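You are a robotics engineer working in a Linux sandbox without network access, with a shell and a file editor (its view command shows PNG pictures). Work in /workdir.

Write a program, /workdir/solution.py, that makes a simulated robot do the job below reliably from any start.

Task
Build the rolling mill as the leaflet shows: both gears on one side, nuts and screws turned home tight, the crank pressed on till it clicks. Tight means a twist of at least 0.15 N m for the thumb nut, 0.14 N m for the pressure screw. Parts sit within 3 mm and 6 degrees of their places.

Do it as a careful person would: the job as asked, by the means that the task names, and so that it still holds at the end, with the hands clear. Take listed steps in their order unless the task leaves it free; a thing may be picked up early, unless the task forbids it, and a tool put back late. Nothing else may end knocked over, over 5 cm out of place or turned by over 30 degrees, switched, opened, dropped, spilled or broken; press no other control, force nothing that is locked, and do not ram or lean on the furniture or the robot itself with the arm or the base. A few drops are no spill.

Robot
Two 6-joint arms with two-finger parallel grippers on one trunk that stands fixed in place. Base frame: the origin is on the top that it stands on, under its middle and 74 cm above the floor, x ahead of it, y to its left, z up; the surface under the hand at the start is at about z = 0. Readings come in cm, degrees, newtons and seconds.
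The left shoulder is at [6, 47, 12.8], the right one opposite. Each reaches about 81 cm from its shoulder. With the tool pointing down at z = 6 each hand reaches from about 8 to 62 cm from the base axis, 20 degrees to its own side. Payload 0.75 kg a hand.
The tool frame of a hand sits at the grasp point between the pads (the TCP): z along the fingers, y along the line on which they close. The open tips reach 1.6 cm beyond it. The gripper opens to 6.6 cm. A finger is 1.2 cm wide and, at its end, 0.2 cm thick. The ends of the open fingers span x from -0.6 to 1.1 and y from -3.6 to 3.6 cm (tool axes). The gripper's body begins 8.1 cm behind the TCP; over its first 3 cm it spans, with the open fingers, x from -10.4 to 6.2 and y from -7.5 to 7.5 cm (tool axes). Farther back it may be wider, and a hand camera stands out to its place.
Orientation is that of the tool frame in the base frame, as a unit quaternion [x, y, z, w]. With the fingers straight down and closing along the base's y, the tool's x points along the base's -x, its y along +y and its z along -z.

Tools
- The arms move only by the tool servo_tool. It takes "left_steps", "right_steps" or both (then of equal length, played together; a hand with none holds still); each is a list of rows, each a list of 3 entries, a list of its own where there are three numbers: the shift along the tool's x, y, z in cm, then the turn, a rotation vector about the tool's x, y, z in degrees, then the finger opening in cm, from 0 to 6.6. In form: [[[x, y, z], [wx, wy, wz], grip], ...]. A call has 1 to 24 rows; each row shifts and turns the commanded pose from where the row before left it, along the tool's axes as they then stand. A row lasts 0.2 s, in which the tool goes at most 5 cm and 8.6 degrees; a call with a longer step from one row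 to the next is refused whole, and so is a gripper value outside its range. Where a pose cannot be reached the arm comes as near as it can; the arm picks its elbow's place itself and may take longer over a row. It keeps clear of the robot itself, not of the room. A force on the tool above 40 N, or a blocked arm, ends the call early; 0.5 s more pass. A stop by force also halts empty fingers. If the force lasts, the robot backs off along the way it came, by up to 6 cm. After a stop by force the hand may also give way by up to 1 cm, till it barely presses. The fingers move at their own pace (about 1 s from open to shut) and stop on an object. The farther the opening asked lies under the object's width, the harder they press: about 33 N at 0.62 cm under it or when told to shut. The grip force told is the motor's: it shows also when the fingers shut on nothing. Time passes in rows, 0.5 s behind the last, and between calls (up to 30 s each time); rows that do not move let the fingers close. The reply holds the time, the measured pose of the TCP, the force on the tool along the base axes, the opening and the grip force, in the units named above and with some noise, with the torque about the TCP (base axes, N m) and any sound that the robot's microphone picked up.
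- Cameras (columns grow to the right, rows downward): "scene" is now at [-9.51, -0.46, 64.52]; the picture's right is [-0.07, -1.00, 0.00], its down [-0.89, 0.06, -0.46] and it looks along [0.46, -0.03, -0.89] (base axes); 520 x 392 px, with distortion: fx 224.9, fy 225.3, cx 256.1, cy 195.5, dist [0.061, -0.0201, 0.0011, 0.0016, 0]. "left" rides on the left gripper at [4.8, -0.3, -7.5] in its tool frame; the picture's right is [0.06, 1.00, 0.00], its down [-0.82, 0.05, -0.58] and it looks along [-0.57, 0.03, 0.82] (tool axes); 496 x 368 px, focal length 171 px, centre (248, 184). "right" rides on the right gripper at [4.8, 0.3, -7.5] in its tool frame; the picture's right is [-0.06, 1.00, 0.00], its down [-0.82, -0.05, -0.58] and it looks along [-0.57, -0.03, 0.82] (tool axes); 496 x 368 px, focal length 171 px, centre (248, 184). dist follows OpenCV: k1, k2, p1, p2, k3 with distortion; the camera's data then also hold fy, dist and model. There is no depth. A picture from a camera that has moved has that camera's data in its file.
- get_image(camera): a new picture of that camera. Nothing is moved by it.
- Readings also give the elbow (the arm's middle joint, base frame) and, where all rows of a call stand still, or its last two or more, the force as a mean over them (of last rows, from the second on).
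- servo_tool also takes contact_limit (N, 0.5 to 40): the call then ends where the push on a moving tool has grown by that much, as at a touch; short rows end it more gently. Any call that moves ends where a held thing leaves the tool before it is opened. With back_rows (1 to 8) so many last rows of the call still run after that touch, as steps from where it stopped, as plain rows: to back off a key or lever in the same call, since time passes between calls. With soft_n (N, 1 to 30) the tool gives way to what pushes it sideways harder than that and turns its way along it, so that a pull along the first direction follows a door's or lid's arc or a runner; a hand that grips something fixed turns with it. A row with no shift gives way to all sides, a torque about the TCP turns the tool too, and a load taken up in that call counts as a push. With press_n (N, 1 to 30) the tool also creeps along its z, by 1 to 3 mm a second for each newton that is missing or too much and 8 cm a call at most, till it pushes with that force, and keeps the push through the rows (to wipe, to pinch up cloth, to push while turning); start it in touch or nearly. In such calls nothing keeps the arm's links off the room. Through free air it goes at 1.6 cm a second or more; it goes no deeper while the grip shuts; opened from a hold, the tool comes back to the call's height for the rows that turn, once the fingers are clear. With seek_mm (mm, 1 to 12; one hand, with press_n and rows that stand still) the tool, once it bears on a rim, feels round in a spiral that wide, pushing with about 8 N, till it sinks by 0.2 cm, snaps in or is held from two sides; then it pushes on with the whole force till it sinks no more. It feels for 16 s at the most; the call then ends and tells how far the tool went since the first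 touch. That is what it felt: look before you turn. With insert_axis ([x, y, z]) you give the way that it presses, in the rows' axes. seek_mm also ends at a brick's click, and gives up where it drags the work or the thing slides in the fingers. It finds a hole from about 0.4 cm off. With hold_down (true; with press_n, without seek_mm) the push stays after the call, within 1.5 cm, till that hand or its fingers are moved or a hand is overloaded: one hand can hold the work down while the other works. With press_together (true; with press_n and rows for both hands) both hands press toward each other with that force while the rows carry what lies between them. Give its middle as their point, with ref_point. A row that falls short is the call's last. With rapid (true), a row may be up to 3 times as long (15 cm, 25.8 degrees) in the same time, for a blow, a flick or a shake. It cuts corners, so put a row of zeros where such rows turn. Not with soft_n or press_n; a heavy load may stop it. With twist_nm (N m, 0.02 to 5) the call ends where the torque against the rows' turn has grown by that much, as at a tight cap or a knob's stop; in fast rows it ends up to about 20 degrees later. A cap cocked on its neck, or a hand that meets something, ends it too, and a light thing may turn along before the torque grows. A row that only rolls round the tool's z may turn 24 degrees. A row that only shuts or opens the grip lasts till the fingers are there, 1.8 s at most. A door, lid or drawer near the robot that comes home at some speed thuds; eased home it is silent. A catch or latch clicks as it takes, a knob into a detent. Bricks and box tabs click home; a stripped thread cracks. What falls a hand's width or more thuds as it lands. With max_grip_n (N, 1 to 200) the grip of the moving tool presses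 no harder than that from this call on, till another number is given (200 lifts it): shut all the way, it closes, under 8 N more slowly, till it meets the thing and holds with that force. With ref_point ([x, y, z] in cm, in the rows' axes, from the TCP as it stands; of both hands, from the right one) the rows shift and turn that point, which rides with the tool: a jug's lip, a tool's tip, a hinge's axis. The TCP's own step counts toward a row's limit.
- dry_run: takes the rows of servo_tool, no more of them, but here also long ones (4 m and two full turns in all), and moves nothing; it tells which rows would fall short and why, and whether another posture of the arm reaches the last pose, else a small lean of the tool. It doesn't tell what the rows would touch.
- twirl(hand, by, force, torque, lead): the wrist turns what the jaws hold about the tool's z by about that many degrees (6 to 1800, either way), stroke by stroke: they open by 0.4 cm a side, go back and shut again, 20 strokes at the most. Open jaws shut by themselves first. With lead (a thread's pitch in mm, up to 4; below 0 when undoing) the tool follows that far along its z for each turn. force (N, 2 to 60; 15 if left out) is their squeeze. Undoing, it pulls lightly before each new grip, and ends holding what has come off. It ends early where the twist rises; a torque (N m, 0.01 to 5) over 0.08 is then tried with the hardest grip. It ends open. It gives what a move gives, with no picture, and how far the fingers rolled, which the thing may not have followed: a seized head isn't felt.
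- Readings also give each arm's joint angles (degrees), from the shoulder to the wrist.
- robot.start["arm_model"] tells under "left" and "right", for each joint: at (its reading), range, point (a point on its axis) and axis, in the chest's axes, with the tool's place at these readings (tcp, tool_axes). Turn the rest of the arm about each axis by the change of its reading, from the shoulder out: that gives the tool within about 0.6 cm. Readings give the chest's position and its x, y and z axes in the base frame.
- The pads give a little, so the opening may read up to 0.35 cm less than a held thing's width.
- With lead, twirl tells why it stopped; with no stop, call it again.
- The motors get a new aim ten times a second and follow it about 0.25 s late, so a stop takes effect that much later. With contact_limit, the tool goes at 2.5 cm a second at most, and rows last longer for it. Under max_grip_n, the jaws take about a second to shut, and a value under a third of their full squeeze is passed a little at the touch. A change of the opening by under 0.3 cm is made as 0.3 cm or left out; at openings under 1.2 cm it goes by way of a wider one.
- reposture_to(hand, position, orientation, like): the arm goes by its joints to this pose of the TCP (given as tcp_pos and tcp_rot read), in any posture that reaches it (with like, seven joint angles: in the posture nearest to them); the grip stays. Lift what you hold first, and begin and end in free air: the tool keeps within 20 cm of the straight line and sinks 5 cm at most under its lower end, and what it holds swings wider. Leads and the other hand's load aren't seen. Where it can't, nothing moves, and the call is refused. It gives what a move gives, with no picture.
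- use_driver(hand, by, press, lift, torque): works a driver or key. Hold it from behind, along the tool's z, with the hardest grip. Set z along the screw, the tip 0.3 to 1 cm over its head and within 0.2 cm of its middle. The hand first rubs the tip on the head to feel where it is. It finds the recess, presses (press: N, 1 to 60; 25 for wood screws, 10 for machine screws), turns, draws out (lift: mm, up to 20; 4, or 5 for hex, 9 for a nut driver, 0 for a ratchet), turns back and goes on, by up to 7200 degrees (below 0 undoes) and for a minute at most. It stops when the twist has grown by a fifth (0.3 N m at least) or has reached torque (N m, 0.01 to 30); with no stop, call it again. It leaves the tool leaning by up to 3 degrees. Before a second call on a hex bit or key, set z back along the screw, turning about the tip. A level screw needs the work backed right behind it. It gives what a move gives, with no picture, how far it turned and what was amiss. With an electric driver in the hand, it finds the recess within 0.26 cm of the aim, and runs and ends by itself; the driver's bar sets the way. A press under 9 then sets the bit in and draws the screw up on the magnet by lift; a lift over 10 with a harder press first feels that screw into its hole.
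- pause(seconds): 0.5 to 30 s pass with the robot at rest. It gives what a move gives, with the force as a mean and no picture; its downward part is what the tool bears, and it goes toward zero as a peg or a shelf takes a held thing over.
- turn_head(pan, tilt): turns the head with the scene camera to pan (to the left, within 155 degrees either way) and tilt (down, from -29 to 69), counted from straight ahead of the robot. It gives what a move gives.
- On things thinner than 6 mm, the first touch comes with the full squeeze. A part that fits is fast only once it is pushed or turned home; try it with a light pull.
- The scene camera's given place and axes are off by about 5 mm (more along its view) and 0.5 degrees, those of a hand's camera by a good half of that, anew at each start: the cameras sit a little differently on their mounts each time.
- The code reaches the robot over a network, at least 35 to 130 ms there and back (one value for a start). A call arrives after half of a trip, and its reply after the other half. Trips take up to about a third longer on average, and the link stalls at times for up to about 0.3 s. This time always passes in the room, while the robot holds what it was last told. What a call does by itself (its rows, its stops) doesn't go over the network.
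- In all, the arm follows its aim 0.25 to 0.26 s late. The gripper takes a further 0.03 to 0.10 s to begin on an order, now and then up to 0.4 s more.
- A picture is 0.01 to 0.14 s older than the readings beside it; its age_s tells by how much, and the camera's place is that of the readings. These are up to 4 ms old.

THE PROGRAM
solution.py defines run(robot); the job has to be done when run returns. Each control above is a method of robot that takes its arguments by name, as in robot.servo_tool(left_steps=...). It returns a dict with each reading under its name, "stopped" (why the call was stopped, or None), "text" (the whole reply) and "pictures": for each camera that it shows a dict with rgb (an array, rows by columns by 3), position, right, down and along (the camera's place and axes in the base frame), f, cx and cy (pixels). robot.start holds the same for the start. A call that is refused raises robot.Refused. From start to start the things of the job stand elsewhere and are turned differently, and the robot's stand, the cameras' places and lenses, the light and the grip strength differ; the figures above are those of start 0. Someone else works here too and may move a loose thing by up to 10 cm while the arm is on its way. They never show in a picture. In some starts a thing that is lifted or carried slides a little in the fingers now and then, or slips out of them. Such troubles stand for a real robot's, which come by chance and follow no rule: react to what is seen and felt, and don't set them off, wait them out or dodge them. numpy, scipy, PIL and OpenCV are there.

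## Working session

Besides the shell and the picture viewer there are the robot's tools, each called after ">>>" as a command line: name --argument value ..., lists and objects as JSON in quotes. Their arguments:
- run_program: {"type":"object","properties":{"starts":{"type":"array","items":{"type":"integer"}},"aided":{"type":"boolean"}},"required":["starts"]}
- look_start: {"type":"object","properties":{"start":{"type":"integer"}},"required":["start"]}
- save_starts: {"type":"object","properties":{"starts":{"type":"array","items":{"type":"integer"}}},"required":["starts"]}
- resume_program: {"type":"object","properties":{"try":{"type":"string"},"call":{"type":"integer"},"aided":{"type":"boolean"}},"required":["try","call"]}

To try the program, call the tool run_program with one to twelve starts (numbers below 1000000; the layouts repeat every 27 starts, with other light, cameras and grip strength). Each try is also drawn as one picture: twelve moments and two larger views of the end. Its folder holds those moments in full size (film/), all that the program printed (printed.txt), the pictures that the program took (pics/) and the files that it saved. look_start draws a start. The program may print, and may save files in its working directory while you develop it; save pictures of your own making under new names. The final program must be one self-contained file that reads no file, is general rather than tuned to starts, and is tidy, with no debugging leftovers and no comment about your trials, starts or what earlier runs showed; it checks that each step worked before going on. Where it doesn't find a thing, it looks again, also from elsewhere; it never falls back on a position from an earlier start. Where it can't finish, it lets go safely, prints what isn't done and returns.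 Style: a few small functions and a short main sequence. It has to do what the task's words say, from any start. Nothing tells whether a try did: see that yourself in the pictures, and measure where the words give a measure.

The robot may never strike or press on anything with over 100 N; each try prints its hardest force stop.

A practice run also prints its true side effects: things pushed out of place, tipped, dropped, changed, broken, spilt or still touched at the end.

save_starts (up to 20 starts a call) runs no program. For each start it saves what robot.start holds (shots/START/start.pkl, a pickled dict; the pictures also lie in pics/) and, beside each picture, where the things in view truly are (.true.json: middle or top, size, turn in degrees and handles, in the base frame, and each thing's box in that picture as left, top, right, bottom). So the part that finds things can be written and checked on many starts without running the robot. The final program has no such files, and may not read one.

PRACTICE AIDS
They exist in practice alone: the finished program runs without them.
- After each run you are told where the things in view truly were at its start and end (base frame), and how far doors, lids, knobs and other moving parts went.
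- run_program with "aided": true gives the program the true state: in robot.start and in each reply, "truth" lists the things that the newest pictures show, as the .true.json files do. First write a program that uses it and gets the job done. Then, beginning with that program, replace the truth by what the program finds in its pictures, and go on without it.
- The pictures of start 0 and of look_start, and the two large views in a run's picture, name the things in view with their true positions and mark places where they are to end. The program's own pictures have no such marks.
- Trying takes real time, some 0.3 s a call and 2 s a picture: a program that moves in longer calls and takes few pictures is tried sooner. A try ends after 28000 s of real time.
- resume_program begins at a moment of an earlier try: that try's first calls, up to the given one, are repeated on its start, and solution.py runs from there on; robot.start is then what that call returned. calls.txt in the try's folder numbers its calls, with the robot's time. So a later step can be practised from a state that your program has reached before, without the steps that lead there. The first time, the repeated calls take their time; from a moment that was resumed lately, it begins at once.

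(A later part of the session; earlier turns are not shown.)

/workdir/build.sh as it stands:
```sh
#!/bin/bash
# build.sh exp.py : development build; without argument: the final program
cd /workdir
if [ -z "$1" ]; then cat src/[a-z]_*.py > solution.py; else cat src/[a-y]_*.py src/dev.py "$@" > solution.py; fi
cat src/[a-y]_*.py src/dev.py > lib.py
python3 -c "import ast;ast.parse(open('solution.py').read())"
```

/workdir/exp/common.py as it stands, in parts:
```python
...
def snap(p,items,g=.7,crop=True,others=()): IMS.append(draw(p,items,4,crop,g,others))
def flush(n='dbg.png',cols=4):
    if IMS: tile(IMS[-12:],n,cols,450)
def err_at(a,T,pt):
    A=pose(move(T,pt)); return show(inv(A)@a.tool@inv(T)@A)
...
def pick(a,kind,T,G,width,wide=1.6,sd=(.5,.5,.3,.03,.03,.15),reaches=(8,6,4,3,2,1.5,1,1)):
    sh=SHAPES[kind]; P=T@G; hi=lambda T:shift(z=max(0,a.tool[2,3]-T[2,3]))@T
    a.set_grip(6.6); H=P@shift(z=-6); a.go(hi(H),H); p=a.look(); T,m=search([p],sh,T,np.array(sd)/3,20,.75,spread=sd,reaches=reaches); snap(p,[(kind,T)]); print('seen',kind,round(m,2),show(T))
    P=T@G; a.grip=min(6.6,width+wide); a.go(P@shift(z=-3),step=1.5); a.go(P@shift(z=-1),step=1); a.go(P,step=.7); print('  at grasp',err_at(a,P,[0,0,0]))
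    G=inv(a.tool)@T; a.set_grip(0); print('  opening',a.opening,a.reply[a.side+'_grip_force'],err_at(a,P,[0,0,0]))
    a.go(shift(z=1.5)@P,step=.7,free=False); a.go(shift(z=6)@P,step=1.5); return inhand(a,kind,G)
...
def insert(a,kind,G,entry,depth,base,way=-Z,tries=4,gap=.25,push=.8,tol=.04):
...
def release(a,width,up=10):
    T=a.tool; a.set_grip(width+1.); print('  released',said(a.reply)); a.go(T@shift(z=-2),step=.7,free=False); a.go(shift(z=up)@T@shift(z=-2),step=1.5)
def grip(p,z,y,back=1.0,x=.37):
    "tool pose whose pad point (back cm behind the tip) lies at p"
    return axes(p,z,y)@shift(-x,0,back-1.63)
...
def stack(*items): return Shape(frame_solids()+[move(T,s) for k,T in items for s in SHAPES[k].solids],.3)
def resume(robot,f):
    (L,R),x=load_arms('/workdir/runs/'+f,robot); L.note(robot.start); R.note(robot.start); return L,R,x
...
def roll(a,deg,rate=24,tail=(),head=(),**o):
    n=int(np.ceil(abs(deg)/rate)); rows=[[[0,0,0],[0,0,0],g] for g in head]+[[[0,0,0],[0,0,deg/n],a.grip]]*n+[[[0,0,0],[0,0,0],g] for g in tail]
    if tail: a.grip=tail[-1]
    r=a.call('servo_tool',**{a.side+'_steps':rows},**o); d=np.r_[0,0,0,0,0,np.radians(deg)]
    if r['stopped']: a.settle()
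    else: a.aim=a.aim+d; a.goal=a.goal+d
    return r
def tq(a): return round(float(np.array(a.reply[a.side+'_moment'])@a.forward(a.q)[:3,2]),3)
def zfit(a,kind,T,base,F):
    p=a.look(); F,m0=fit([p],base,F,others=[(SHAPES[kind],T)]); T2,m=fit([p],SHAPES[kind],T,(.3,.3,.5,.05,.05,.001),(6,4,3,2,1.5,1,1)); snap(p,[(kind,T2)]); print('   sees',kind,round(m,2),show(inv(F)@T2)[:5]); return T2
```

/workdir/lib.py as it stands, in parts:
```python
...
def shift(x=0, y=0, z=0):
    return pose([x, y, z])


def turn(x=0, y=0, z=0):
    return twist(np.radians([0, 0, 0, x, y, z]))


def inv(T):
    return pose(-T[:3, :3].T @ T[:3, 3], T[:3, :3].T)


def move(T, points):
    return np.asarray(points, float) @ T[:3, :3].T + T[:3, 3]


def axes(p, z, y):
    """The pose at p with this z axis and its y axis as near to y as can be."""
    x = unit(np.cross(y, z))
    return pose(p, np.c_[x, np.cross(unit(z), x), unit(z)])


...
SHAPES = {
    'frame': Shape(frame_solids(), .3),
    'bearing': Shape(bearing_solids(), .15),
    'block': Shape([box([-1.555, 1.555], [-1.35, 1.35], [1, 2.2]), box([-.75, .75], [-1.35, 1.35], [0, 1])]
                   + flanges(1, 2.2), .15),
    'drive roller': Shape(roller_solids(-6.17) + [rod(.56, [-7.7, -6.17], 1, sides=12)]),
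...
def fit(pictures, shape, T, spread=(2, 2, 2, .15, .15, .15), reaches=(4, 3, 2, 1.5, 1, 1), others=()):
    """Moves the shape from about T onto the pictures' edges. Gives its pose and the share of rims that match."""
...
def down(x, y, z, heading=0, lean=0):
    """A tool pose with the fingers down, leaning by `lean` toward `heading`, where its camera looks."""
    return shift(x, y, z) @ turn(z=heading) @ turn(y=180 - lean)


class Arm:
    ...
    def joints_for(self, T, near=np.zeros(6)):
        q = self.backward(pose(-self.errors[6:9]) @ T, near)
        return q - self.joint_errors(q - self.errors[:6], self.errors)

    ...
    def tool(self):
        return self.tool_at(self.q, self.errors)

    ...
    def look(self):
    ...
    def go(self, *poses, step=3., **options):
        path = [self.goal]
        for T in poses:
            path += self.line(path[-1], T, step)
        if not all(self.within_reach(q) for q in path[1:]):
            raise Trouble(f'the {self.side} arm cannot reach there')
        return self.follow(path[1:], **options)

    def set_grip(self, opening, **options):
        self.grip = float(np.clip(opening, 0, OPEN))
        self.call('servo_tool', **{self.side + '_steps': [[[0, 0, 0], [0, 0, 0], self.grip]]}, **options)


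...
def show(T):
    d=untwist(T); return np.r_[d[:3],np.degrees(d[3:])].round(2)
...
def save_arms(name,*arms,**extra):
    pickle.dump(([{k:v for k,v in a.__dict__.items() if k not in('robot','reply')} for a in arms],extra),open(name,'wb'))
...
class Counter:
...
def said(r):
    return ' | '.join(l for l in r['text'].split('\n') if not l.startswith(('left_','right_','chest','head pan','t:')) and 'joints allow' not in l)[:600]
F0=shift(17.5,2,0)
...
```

>>> resume_program --try "010_start0" --call 138

```text
start 0: the program ran to its end; ended at 315 s after 71 calls; force stops 0; side effects: mill nut1 is still touched; picture: runs/011_start0/film.png
truly, at the start (base frame, cm): bronze bearing middle [3.0, -18.0, 2.5], turned 123.0 degrees; bronze bearing middle [5.0, -23.0, 2.5], turned -90.0 degrees; bronze bearing middle [3.8, -28.0, 2.5], turned 127.0 degrees; bronze bearing middle [11.8, -16.2, 2.5], turned -90.0 degrees; pressure block middle [11.8, -23.0, 1.9], turned -90.0 degrees; pressure block middle [11.8, -29.8, 1.9], turned -90.0 degrees; drive roller middle [6.4, 23.2, 2.9], turned -76.0 degrees; top roller middle [12.9, 24.2, 2.9], turned -77.0 degrees; mill bridge middle [23.6, 32.9, 1.7], turned -148.0 degrees; thumb nut middle [19.2, -11.2, 0.7], turned 139.0 degrees; pressure screw middle [24.2, -12.4, 2.3], turned 168.0 degrees; thumb nut middle [17.9, -21.0, 1.5], turned 90.0 degrees; pressure screw middle [23.9, -17.8, 2.3], turned 145.0 degrees; mill crank middle [21.5, -29.2, 2.0], turned 0.0 degrees; rolling mill leaflet middle [46.7, 14.4, 13.3], turned -76.0 degrees; fittings board middle [14.5, -23.0, 1.5], turned -90.0 degrees
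truly, at the end (base frame, cm): bronze bearing middle [3.0, -18.0, 2.5], turned 123.0 degrees; bronze bearing middle [5.0, -23.0, 2.5], turned -90.0 degrees; bronze bearing middle [3.8, -28.0, 2.5], turned 127.0 degrees; bronze bearing middle [17.7, -3.1, 8.7], turned -83.0 degrees; pressure block middle [11.8, -23.0, 1.9], turned -90.0 degrees; pressure block middle [11.8, -29.8, 1.9], turned -90.0 degrees; drive roller middle [6.4, 23.2, 2.9], turned -30.0 degrees; top roller middle [12.9, 24.2, 2.9], turned -35.0 degrees; mill bridge middle [17.0, 1.1, 16.5], turned 97.0 degrees; thumb nut middle [19.2, -11.2, 0.7], turned 139.0 degrees; pressure screw middle [24.1, -12.6, 2.3], turned -112.0 degrees; thumb nut middle [20.2, -2.8, 17.7], turned 84.0 degrees; pressure screw middle [23.8, -18.0, 2.3], turned -130.0 degrees; mill crank middle [21.5, -29.2, 2.0], turned 0.0 degrees; mill frame middle [17.1, 1.2, 8.9], turned -83.0 degrees; roller board middle [14.9, 23.5, 1.6], turned -90.0 degrees

   sees nut 0.75 [ 2.61 -4.39 17.52 -0.47  0.15]
0 t 221.1 turned 329.6 tq -0.009 -0.011 pos [ 0.06 -0.07 -0.16] 2.09 9.6 None 
   sees nut 0.64 [ 2.6  -4.44 17.58 -2.94 -0.57]
1 t 232.5 turned 329.5 tq -0.027 -0.053 pos [ 0.08  0.08 -0.21] 2.09 9.7 None 
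   sees nut 0.62 [ 2.6  -4.49 17.42 -3.83 -1.2 ]
2 t 243.8 turned 329.6 tq -0.008 -0.027 pos [ 0.08  0.14 -0.15] 2.09 9.8 None 
   sees nut 0.74 [ 2.65 -4.53 17.26 -4.69 -1.03]
3 t 256.2 turned 329.3 tq -0.018 -0.032 pos [0.06 0.07 0.13] 2.09 9.3 None 
   sees nut 0.69 [ 2.67 -4.49 17.19 -5.12 -0.93]
4 t 268.1 turned 329.5 tq 0.001 -0.01 pos [0.05 0.03 0.16] 2.09 10.4 None 
   sees nut 0.71 [ 2.65 -4.47 17.12 -5.13 -1.09]
5 t 280.1 turned 329.3 tq -0.004 -0.008 pos [ 0.07  0.01 -0.18] 2.09 9.6 None 
   sees nut 0.63 [ 2.62 -4.52 16.93 -5.12  0.1 ]
6 t 291.4 turned 279.8 tq -0.009 0.58 pos [-0.18  0.34 -0.1 ] 2.06 8.2 stopped in row 14 (right hand): the torque grew by the amount asked; the commanded pose is now the measured one stopped in row 14 (right hand): the torque grew by the amount asked; the commanded pose is now the measured one
   sees nut 0.58 [ 2.76 -4.57 16.71 -5.2   1.24]
calls 183 47.22599172592163
   0.5 lag 0.84 -0.17 stops so far: 1
   0.8 lag 1.57 -0.28 stops so far: 1
   0.7 lag 2.39 -0.352 stops so far: 1
   4.0 lag -0.1 -0.034 stops so far: 1
   1.5 lag -0.07 0.048 stops so far: 1
   1.2 lag 0.2 -0.057 stops so far: 1
   1.5 lag 0.19 -0.089 stops so far: 1
   0.9 lag 0.79 -0.078 stops so far: 1
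   1.4 lag 0.87 -0.146 stops so far: 1
   1.5 lag 0.87 -0.104 stops so far: 1
   1.5 lag 0.86 -0.155 stops so far: 1
   1.6 lag 0.72 -0.124 stops so far: 1
   2.3 lag -0.07 -0.026 stops so far: 1
   1.0 lag 0.39 -0.106 stops so far: 1
   6.1 lag -0.71 0.099 stops so far: 1
   4.7 lag -0.38 0.093 stops so far: 1
   4.5 lag 0.12 0.014 stops so far: 1
   5.2 lag 0.0 0.007 stops so far: 1 | stopped in row 1 (right hand): the held thing left the tool; the commanded pose is now the measured one
   4.4 lag 0.58 -0.025 stops so far: 1
   5.0 lag 0.61 -0.075 stops so far: 1
   5.1 lag 0.51 -0.065 stops so far: 1
   5.3 lag 0.25 0.005 stops so far: 1
   4.5 lag 0.79 -0.065 stops so far: 1
   4.9 lag 0.85 -0.051 stops so far: 1
```

```bash
cd /workdir
cat > exp/e8.py <<'E'
def run(robot):
    robot=Counter(robot); L,R,x=resume(robot,'010_start0/s2.pkl'); B=stack(('bridge',shift(z=15.6))); a=R
    try:
        a.go(down(24,-14,10,0)); p=a.look()
        T,m=max((fit([p],SHAPES['screw'],shift(24.1,-12.6,2.3)@turn(z=y)@turn(y=90)@shift(z=-3),(.5,.5,.5,.1,.03,.001),(6,4,3,2,1.5,1,1)) for y in range(-40,20,5)),key=lambda r:r[1]); snap(p,[('screw',T)]); print(m,show(T))
        T=axes(T[:3,3],T[:3,2],np.cross(T[:3,2],X if False else -Z)); print(T)
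        G=grip([0,0,5.42],turn(y=20)[:3,0],Y,.7); print(show(T@G))
        G=pick(a,'screw',T,G,2.96,sd=(.3,.3,.3,.03,.03,.001),reaches=(4,3,2,1.5,1,1)); print(show(G))
        E=max((shift(0,-4.4,17.4)@turn(z=y) for y in range(0,360,10)),key=lambda E:(E@inv(G))[:3,2]@[.25,1,0])
        H=shift(z=3)@F0@E@inv(G); print(show(H),np.degrees(a.joints_for(H))); a.go(down(24,-16,24,70,20),shift(z=2)@H,H,step=2.5); print(np.degrees(a.q),err_at(a,H,[0,0,0]))
        ok,F,G=insert(a,'screw',G,E,1.2,B,tries=3,push=.8); print('calls',robot.n+109); save_arms('s3.pkl',L,R,F=F,G=G)
        S=a.tool@G; release(a,2.96,4); S=zfit(a,'screw',S,B,F)
        a.go(down(17.5,-6,30,80),down(17.5,-2.4,27,80)); S=zfit(a,'screw',S,B,F); print('calls',robot.n+109); save_arms('s4.pkl',L,R,F=F)
        for k in range(5):
            roll(a,-165-np.degrees(a.goal[5]))
            P=axes(np.r_[move(F,[0,-4.4,0])[:2],S[2,3]+6.4],-Z,a.tool[:3,1]); a.go(P,step=.5)
            a.set_grip(0,max_grip_n=10); q0=a.q[5]; t0=tq(a); r=roll(a,330,twist_nm=.15)
            print(k,'t',r['t'],'turned',np.degrees(a.q[5]-q0).round(1),'tq',t0,tq(a),'pos',(a.tool-P)[:3,3],a.opening,r['right_grip_force'],r['stopped'],said(r))
            a.set_grip(5); S=zfit(a,'screw',axes(S[:3,3],Z,Y),B,F)
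    finally: flush()
E
./build.sh exp/common.py exp/e8.py
```

```text
(no output)
```

>>> resume_program --try "010_start0" --call 109

```text
start 0: the program ran to its end; ended at 274 s after 57 calls; force stops 0; side effects: none; picture: runs/012_start0/film.png
truly, at the start (base frame, cm): bronze bearing middle [3.0, -18.0, 2.5], turned 123.0 degrees; bronze bearing middle [5.0, -23.0, 2.5], turned -90.0 degrees; bronze bearing middle [3.8, -28.0, 2.5], turned 127.0 degrees; bronze bearing middle [11.8, -16.2, 2.5], turned -90.0 degrees; pressure block middle [11.8, -23.0, 1.9], turned -90.0 degrees; pressure block middle [11.8, -29.8, 1.9], turned -90.0 degrees; drive roller middle [6.4, 23.2, 2.9], turned -76.0 degrees; top roller middle [12.9, 24.2, 2.9], turned -77.0 degrees; mill bridge middle [23.6, 32.9, 1.7], turned -148.0 degrees; thumb nut middle [19.2, -11.2, 0.7], turned 139.0 degrees; pressure screw middle [24.2, -12.4, 2.3], turned 168.0 degrees; thumb nut middle [17.9, -21.0, 1.5], turned 90.0 degrees; pressure screw middle [23.9, -17.8, 2.3], turned 145.0 degrees; mill crank middle [21.5, -29.2, 2.0], turned 0.0 degrees; rolling mill leaflet middle [46.7, 14.4, 13.3], turned -76.0 degrees; fittings board middle [14.5, -23.0, 1.5], turned -90.0 degrees
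truly, at the end (base frame, cm): bronze bearing middle [2.7, -18.2, 2.5], turned 125.0 degrees; bronze bearing middle [4.8, -23.2, 2.5], turned -89.0 degrees; bronze bearing middle [3.8, -28.2, 2.5], turned 129.0 degrees; bronze bearing middle [17.5, -2.4, 8.7], turned -90.0 degrees; pressure block middle [11.6, -23.0, 1.9], turned -89.0 degrees; pressure block middle [11.8, -29.8, 1.9], turned -88.0 degrees; drive roller middle [6.4, 23.2, 2.9], turned -30.0 degrees; top roller middle [12.9, 24.2, 2.9], turned -35.0 degrees; mill bridge middle [17.6, 1.9, 16.5], turned 90.0 degrees; thumb nut middle [19.2, -10.9, 0.7], turned 137.0 degrees; pressure screw middle [22.9, -11.1, 1.5], turned -165.0 degrees; thumb nut middle [17.7, -20.9, 1.5], turned 91.0 degrees; pressure screw middle [23.5, -17.7, 2.3], turned -129.0 degrees; mill crank middle [21.5, -29.0, 2.0], turned 1.0 degrees; mill frame middle [17.5, 2.0, 8.9], turned -90.0 degrees; roller board middle [14.9, 23.5, 1.6], turned -90.0 degrees
0.6612493 [ 21.02 -11.5    2.33  16.78  88.1  -16.99]
[[  0.01   0.37   0.93  21.02]
 [ -0.     0.93  -0.37 -11.5 ]
 [ -1.     0.     0.01   2.33]
 [  0.     0.     0.     1.  ]]
[  26.67  -13.73    3.16  -30.11 -158.17   -5.11]
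seen screw 0.76 [ 21.02 -11.52   3.03  16.84  89.25 -16.74]
  at grasp [ 0.19 -0.16  0.71  0.13  0.13 -0.25]
  opening 0.0 25.5 [-0.06  0.16  0.06  0.66 -0.34 -0.1 ]
  inhand 0.25 change [ 0.22  0.08 -0.02 -2.2  -0.47  0.77] y 0.13 0.0
[   5.37    0.13    3.76   -2.32 -110.62   -1.9 ]
[ 17.59  -4.07  26.74 -73.77  91.75  53.9 ] [ 69.06 -15.88 124.55  82.16  12.77 -82.99]
[ 69.09 -16.54 124.99  79.12  12.49 -80.63] [-0.02 -0.34 -0.   -0.39 -0.69 -0.06]
  inhand 0.16 change [ 0.06 -0.03  0.17 -3.16 -1.84  1.01] y 0.11 0.0
  frame 0.75 [-0.32 -0.21  0.05 -0.38  0.79  0.11]
  approach 2 [-0.   -0.01  0.02 -0.17 -0.3   0.01]
  push 0.15 [ 0.12 -0.02 -0.18 -0.02 -0.52 -0.02] [0.5, 0.6, 1.2] 
  push 0.8 [ 0.24 -0.01 -0.86 -0.1  -0.49 -0.17] [-1.0, 1.2, 2.2] 
  deep 1.2 [ 0.26  0.04 -1.39 -0.23 -0.42 -0.26] [0.1, 0.5, 2.2] 
calls 130
  released 
   sees screw 0.22 [ 0.3  -4.46 16.19 -1.04 -0.23]
   sees screw 0.31 [ 0.25 -4.67 16.46 -0.34  0.33]
calls 136
0 t 218.3 turned 329.2 tq -0.008 -0.051 pos [-0.    0.19 -0.2 ] 0.0 19.6 None 
   sees screw 0.33 [ 0.07 -4.62 16.63  0.56  1.42]
1 t 231.2 turned 329.7 tq 0.0 0.022 pos [-0.   -0.06 -0.02] 0.0 14.4 None 
   sees screw 0.32 [ 0.11 -4.6  16.63  0.04 -0.98]
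2 t 244.7 turned 329.5 tq 0.004 0.014 pos [-0.05 -0.14  0.13] 0.0 9.6 None 
   sees screw 0.35 [ 0.09 -4.56 16.6   0.32 -0.86]
3 t 258.3 turned 329.6 tq 0.038 0.017 pos [0.15 0.22 0.11] 0.0 13.1 None 
   sees screw 0.25 [ 0.1  -4.57 16.89 -0.44 -0.69]
4 t 271.2 turned 329.7 tq 0.011 0.02 pos [ 0.08 -0.03 -0.12] 0.0 4.1 None 
   sees screw 0.38 [ 0.08 -4.55 16.38  1.26  0.36]
```

```bash
cd /workdir && python3 - <<'E'
import cv2,glob,numpy as np
d=cv2.imread('runs/012_start0/dbg.png')[:450,:1350]
fs=sorted(glob.glob('runs/012_start0/pics/*right.png')); print(fs[:5])
ims=[cv2.resize((255*(cv2.imread(f)[::-1,::-1][90:330,88:408]/255)**.7).astype(np.uint8),(450,338)) for f in fs[-11:-8]]
cv2.imwrite('v/a.png',np.vstack([d,np.hstack(ims)]))
E
```

```text
['runs/012_start0/pics/138_right.png', 'runs/012_start0/pics/142_right.png', 'runs/012_start0/pics/149_right.png', 'runs/012_start0/pics/154_right.png', 'runs/012_start0/pics/164_right.png']
```

View /workdir/v/a.png

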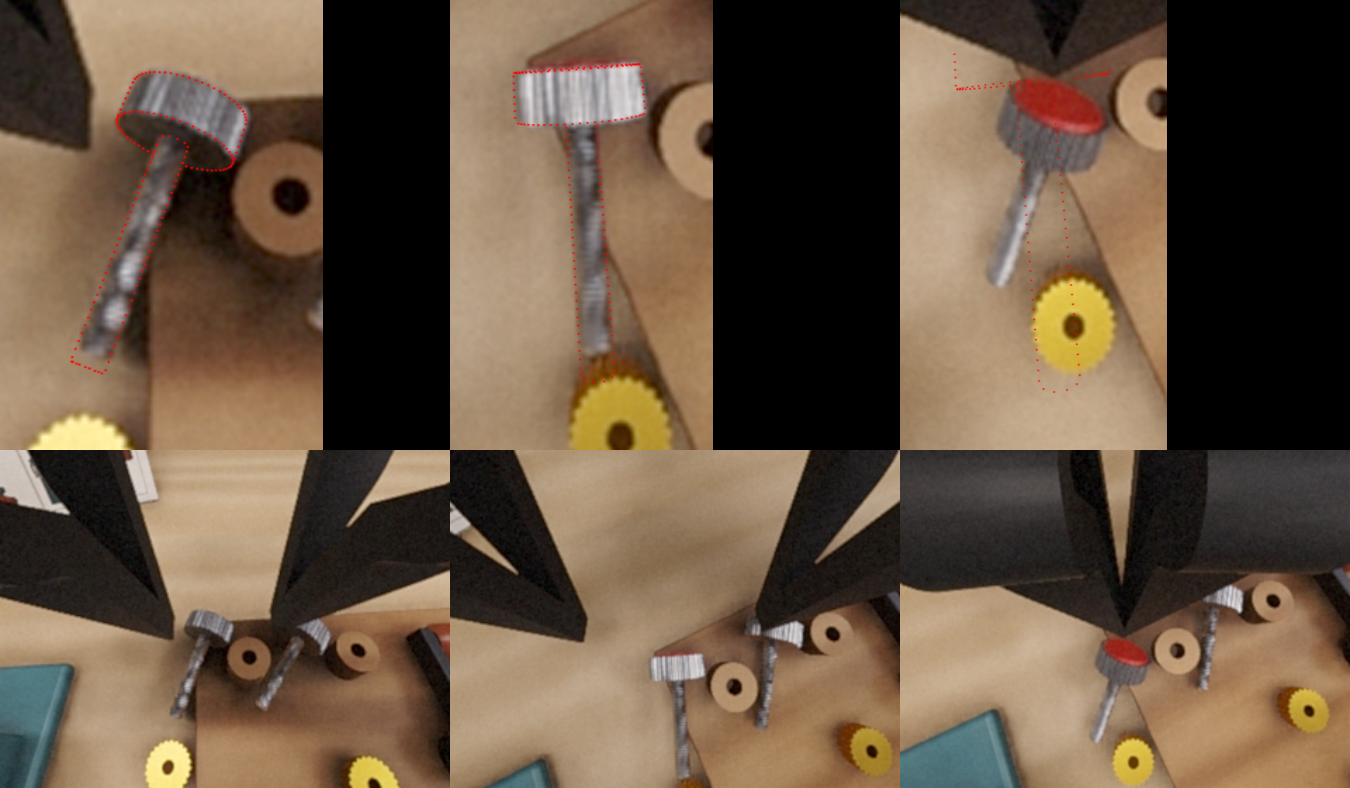

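```bash
cd /workdir && ls -la . src exp runs 2>/dev/null | head -100 && cat build.sh
```

```text
.:
total 220
drwxr-xr-x  9 agent agent  4096 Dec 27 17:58 .
drwxr-xr-x 22 root  root   4096 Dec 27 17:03 ..
-rwxr-xr-x  1 agent agent   313 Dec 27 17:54 build.sh
-rw-r--r--  1 agent agent  1018 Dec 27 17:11 e1.py
-rw-r--r--  1 agent agent  1117 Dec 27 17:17 e2.py
-rw-r--r--  1 agent agent  1796 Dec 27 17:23 e3.py
drwxr-xr-x  2 agent agent  4096 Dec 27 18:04 exp
-rw-r--r--  1 agent agent  1608 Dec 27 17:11 explib.py
-rw-r--r--  1 agent agent 10189 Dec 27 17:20 geo.py
-rw-r--r--  1 agent agent  4627 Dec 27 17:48 kin.py
-rw-r--r--  1 agent agent 23950 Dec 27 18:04 lib.py
-rw-r--r--  1 agent agent   778 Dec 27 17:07 mont.py
-rw-r--r--  1 agent agent  1445 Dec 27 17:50 parts.py
drwxr-xr-x  2 agent agent  4096 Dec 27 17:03 pics
drwxr-xr-x 13 agent agent  4096 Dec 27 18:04 runs
drwxr-xr-x 42 agent agent  4096 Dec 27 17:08 shots
-rw-r--r--  1 agent agent 30348 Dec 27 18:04 solution.py
drwxr-xr-x  2 agent agent  4096 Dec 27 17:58 src
drwxr-xr-x  3 agent agent  4096 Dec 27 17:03 start0
-rw-r--r--  1 agent agent  1156 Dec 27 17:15 t1.py
-rw-r--r--  1 agent agent  1989 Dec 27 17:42 t10.py
-rw-r--r--  1 agent agent   231 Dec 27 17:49 t11.py
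-rw-r--r--  1 agent agent   818 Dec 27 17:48 t12.py
-rw-r--r--  1 agent agent  1305 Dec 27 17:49 t13.py
-rw-r--r--  1 agent agent  1856 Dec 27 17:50 t14.py
-rw-r--r--  1 agent agent  1534 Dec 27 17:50 t15.py
-rw-r--r--  1 agent agent  1926 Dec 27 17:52 t16.py
-rw-r--r--  1 agent agent   838 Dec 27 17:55 t17.py
-rw-r--r--  1 agent agent   563 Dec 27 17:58 t18.py
-rw-r--r--  1 agent agent   922 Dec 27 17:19 t2.py
-rw-r--r--  1 agent agent   802 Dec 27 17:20 t3.py
-rw-r--r--  1 agent agent  1961 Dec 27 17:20 t4.py
-rw-r--r--  1 agent agent  1067 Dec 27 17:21 t4b.py
-rw-r--r--  1 agent agent  1339 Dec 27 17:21 t5.py
-rw-r--r--  1 agent agent  1605 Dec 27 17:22 t6.py
-rw-r--r--  1 agent agent   832 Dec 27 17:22 t7.py
-rw-r--r--  1 agent agent   665 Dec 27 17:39 t8.py
-rw-r--r--  1 agent agent  1243 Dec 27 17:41 t9.py
drwxr-xr-x  2 agent agent  4096 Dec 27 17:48 v

exp:
total 36
drwxr-xr-x 2 agent agent 4096 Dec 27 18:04 .
drwxr-xr-x 9 agent agent 4096 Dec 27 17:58 ..
-rw-r--r-- 1 agent agent 4638 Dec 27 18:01 common.py
-rw-r--r-- 1 agent agent 1616 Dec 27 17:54 e4.py
-rw-r--r-- 1 agent agent  708 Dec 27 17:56 e5.py
-rw-r--r-- 1 agent agent 1214 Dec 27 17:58 e6.py
-rw-r--r-- 1 agent agent 1137 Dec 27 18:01 e7.py
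-rw-r--r-- 1 agent agent 1760 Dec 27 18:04 e8.py

runs:
total 52
drwxr-xr-x 13 agent agent 4096 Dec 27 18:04 .
drwxr-xr-x  9 agent agent 4096 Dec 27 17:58 ..
drwxr-xr-x  3 agent agent 4096 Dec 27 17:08 003_start1
drwxr-xr-x  4 agent agent 4096 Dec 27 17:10 004_start0
drwxr-xr-x  4 agent agent 4096 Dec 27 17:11 005_start27
drwxr-xr-x  4 agent agent 4096 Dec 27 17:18 006_start2
drwxr-xr-x  4 agent agent 4096 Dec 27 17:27 007_start2
drwxr-xr-x  4 agent agent 4096 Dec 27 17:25 007_start5
drwxr-xr-x  4 agent agent 4096 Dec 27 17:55 008_start0
drwxr-xr-x  4 agent agent 4096 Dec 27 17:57 009_start0
drwxr-xr-x  4 agent agent 4096 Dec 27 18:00 010_start0
drwxr-xr-x  4 agent agent 4096 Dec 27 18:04 011_start0
drwxr-xr-x  4 agent agent 4096 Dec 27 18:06 012_start0

src:
total 44
drwxr-xr-x 2 agent agent 4096 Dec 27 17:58 .
drwxr-xr-x 9 agent agent 4096 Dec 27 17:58 ..
-rw-r--r-- 1 agent agent 4320 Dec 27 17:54 a_geom.py
-rw-r--r-- 1 agent agent 2752 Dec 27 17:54 b_models.py
-rw-r--r-- 1 agent agent 5541 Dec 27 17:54 c_vision.py
-rw-r--r-- 1 agent agent 8370 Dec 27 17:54 d_arm.py
-rw-r--r-- 1 agent agent 2967 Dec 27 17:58 dev.py
#!/bin/bash
# build.sh exp.py : development build; without argument: the final program
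cd /workdir
if [ -z "$1" ]; then cat src/[a-z]_*.py > solution.py; else cat src/[a-y]_*.py src/dev.py "$@" > solution.py; fi
cat src/[a-y]_*.py src/dev.py > lib.py
python3 -c "import ast;ast.parse(open('solution.py').read())"
```

```bash
cd /workdir && cat src/a_geom.py src/b_models.py
```

```text
"""Builds the rolling mill with two arms. Lengths are in cm; poses are 4x4 matrices."""
import cv2
import numpy as np
from scipy.optimize import least_squares
from scipy.spatial import ConvexHull
from scipy.spatial.transform import Rotation

# ---------------------------------------------------------------- geometry

X, Y, Z = np.eye(3)
RNG = np.random.default_rng(0)


class Trouble(Exception):
    """A step did not work."""


def norm(v):
    return np.linalg.norm(v, axis=-1)


def unit(v):
    return np.asarray(v, float) / np.maximum(norm(v), 1e-12)[..., None]


def angle(a, b):
    return np.degrees(np.arccos(np.clip(unit(a) @ unit(b), -1, 1)))


def pose(p=(0, 0, 0), R=np.eye(3)):
    T = np.eye(4)
    T[:3, :3], T[:3, 3] = R, p
    return T


def twist(d):
    """The pose for a shift and a rotation vector."""
    return pose(d[:3], cv2.Rodrigues(np.array(d[3:], float))[0])


def untwist(T):
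    return np.r_[T[:3, 3], Rotation.from_matrix(T[:3, :3]).as_rotvec()]


def shift(x=0, y=0, z=0):
    return pose([x, y, z])


def turn(x=0, y=0, z=0):
    return twist(np.radians([0, 0, 0, x, y, z]))


def inv(T):
    return pose(-T[:3, :3].T @ T[:3, 3], T[:3, :3].T)


def move(T, points):
    return np.asarray(points, float) @ T[:3, :3].T + T[:3, 3]


def axes(p, z, y):
    """The pose at p with this z axis and its y axis as near to y as can be."""
    x = unit(np.cross(y, z))
    return pose(p, np.c_[x, np.cross(unit(z), x), unit(z)])


def box(xs, ys, zs):
    return np.array([[x, y, z] for x in xs for y in ys for z in zs], float)


def prism(polygon, span, axis):
    return np.vstack([np.insert(np.array(polygon, float), axis, s, 1) for s in span])


def rod(radii, span, axis=2, at=(0, 0), sides=20):
    a = np.arange(sides) * 2 * np.pi / sides
    ring = np.c_[np.cos(a), np.sin(a)] * 2 / (1 + np.cos(np.pi / sides))
    return np.vstack([prism(ring * r + at, [s], axis) for r, s in zip(np.broadcast_to(radii, len(span)), span)])


def mirrored(solids, axis):
    return solids + [s * (1 - 2 * np.eye(3)[axis]) for s in solids]


class Shape:
    """A union of convex solids, with points sampled along its edges."""

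    def __init__(self, solids, step=.2):
        self.solids, self.corners = solids, np.vstack(solids)
        self.centre = (self.corners.min(0) + self.corners.max(0)) / 2
        self.radius = norm(self.corners - self.centre).max()
        self.planes, rows = [], []
        for corners in solids:
            hull = ConvexHull(corners)
            normals = hull.equations[:, :3]
            self.planes.append(np.unique(hull.equations.round(5), axis=0))
            for (f, k), g in np.ndenumerate(hull.neighbors):
                if g > f and normals[f] @ normals[g] < .9999:
                    a, b = corners[np.delete(hull.simplices[f], k)]
                    n = max(1, round(norm(b - a) / step))
                    rows += [[a + (i + .5) / n * (b - a), unit(b - a), normals[f], normals[g]] for i in range(n)]
        p, t, n1, n2 = np.array(rows).transpose(1, 0, 2)
        cos = (n1 * n2).sum(1)[:, None]
        d1, d2 = .02 * unit(cos * n1 - n2), .02 * unit(cos * n2 - n1)
        c1, c2, e1, e2 = (self.depth(p + d + n / 200) > 0 for d, n in ((d1, n1), (d2, n2), (-d1, n1), (-d2, n2)))
        keep = (~c1 & ~c2) | (~c1 & e1) | (~c2 & e2)
        self.edges = np.stack([p, t, n1, n2], 1)[keep]

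    def depth(self, points):
        """How deep each point lies inside (negative outside)."""
        return np.max([-(points @ q[:, :3].T + q[:, 3]).max(1) for q in self.planes], 0)

    def hides(self, eye, points):
        hit = np.zeros(len(points), bool)
        for q in self.planes:
            rate = (points - eye) @ q[:, :3].T
            t = -(q[:, :3] @ eye + q[:, 3] + .015) / np.where(np.abs(rate) < 1e-9, 1e-9, rate)
            hit |= np.where(rate < 0, t, 0).max(1).clip(0) < np.where(rate >= 0, t, 1).min(1).clip(max=1)
        return hit

    def seen_from(self, eye):
        """The edge samples that show from there, and which of them are rims."""
        p, _, n1, n2 = self.edges.transpose(1, 0, 2)
        a, b = (n1 * (eye - p)).sum(1), (n2 * (eye - p)).sum(1)
        k = np.flatnonzero((a * b < 0) | (((n1 * n2).sum(1) < .7) & (np.maximum(a, b) > 0)))
        k = k[~self.hides(eye, p[k])]
        return self.edges[k], (a * b < 0)[k]


# ---------------------------------------------------------------- the kit and the hand

def flanges(z0, z1):
    return mirrored(mirrored([box([1.555, 1.9], [1.07, 1.35], [z0, z1])], 1), 0)


def bearing_solids():
    groove = [(0, .92), (.39, 1.02), (.68, 1.31), (.78, 1.7)]
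    wall = [(.78, 0), (1.555, 0), (1.555, 3.4), (1.03, 3.4), (.78, 3.1)]
    halves = [wall] + [[(p[0], 0), (q[0], 0), p, q] for p, q in zip(groove, groove[1:])]
    return mirrored([prism(h, [-1.35, 1.35], 1) for h in halves], 0) + flanges(0, 3.4)


def roller_solids(end):
    return [rod(1.7, [-2.9, 2.9], 1), rod(.75, [end, 6.08], 1, sides=14), rod(1.77, [6.08, 7.22], 1)]


def frame_solids():
    rounding = ((0, .25), (.07, .07), (.25, 0), (.95, 0), (1.13, .07), (1.2, .25))
    plate = np.vstack([box([e - 7.5, 7.5 - e], [e - 6.6, 6.6 - e], [z]) for z, e in rounding])
    cheek = [box([-3.58, 3.58], [3.43, 5.37], [1.2, 6.9])] + mirrored([box([1.62, 3.58], [3.43, 5.37], [6.9, 15.6])], 0)
    pins = [rod(.3 if x * y < 0 else .25, [15.6, 17.8 if x * y < 0 else 16.6], 2, (x, y), 10)
            for x in (-2.6, 2.6) for y in (-4.4, 4.4)]
    return [plate, box([-3, 3], [-3.43, 3.43], [1.2, 5])] + mirrored(cheek, 1) + pins


SHAPES = {
    'frame': Shape(frame_solids(), .3),
    'bearing': Shape(bearing_solids(), .15),
    'block': Shape([box([-1.555, 1.555], [-1.35, 1.35], [1, 2.2]), box([-.75, .75], [-1.35, 1.35], [0, 1])]
                   + flanges(1, 2.2), .15),
    'drive roller': Shape(roller_solids(-6.17) + [rod(.56, [-7.7, -6.17], 1, sides=12)]),
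    'top roller': Shape(roller_solids(-5.8)),
    'bridge': Shape([box([-1.36, 1.36], [-3.3, 3.3], [0, 1.4])] + mirrored(
        [box([-3.6, 3.6], [3.3, 5.5], [0, 1.4]), rod(.82, [1.4, 1.8], 2, (0, 4.4), 16)], 1)),
    'nut': Shape([rod(1.1, [0, 1.4], sides=16)], .15),
    'screw': Shape([rod(.35, [0, 4.9], sides=10), rod(1.48, [4.9, 5.95])], .15),
    'crank': Shape([rod(1.17, [0, 2.05]), box([1, 6.75], [-.73, .73], [1.13, 1.84]),
                    rod([.8, 1.17, 1.17, .8], [1.9, 2.2, 6.95, 7.25], 2, (6, 0), 16)]),
}

FINGER = np.vstack([box([-.15, .88], [0, .06], [1.63]), box([-1.52, 1.67], [.38, 2.06], [-2.53])])
FINGER_ROOT = np.vstack([rod(1, [.38, 6], 1, (.9, -3.8), 12), box([-1.9], [.38, 6], [-3.5]),
                         box([-1.9, 1.9], [.3, 6], [-7])])


def fingers(opening, solids=(FINGER, FINGER_ROOT)):
    return mirrored([s + Y * opening / 2 for s in solids], 1)


def fingertips(opening):
    """The edges of the fingers that show clearly in their own hand's camera."""
    tips = Shape(fingers(opening, [FINGER]), .1)
    x, y, z = tips.edges[:, 0].T
    tips.edges = tips.edges[(z > -2.2) & ~((x > .9) & (np.abs(y) < opening / 2 + .39) & (z < .9))]
    return tips
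```

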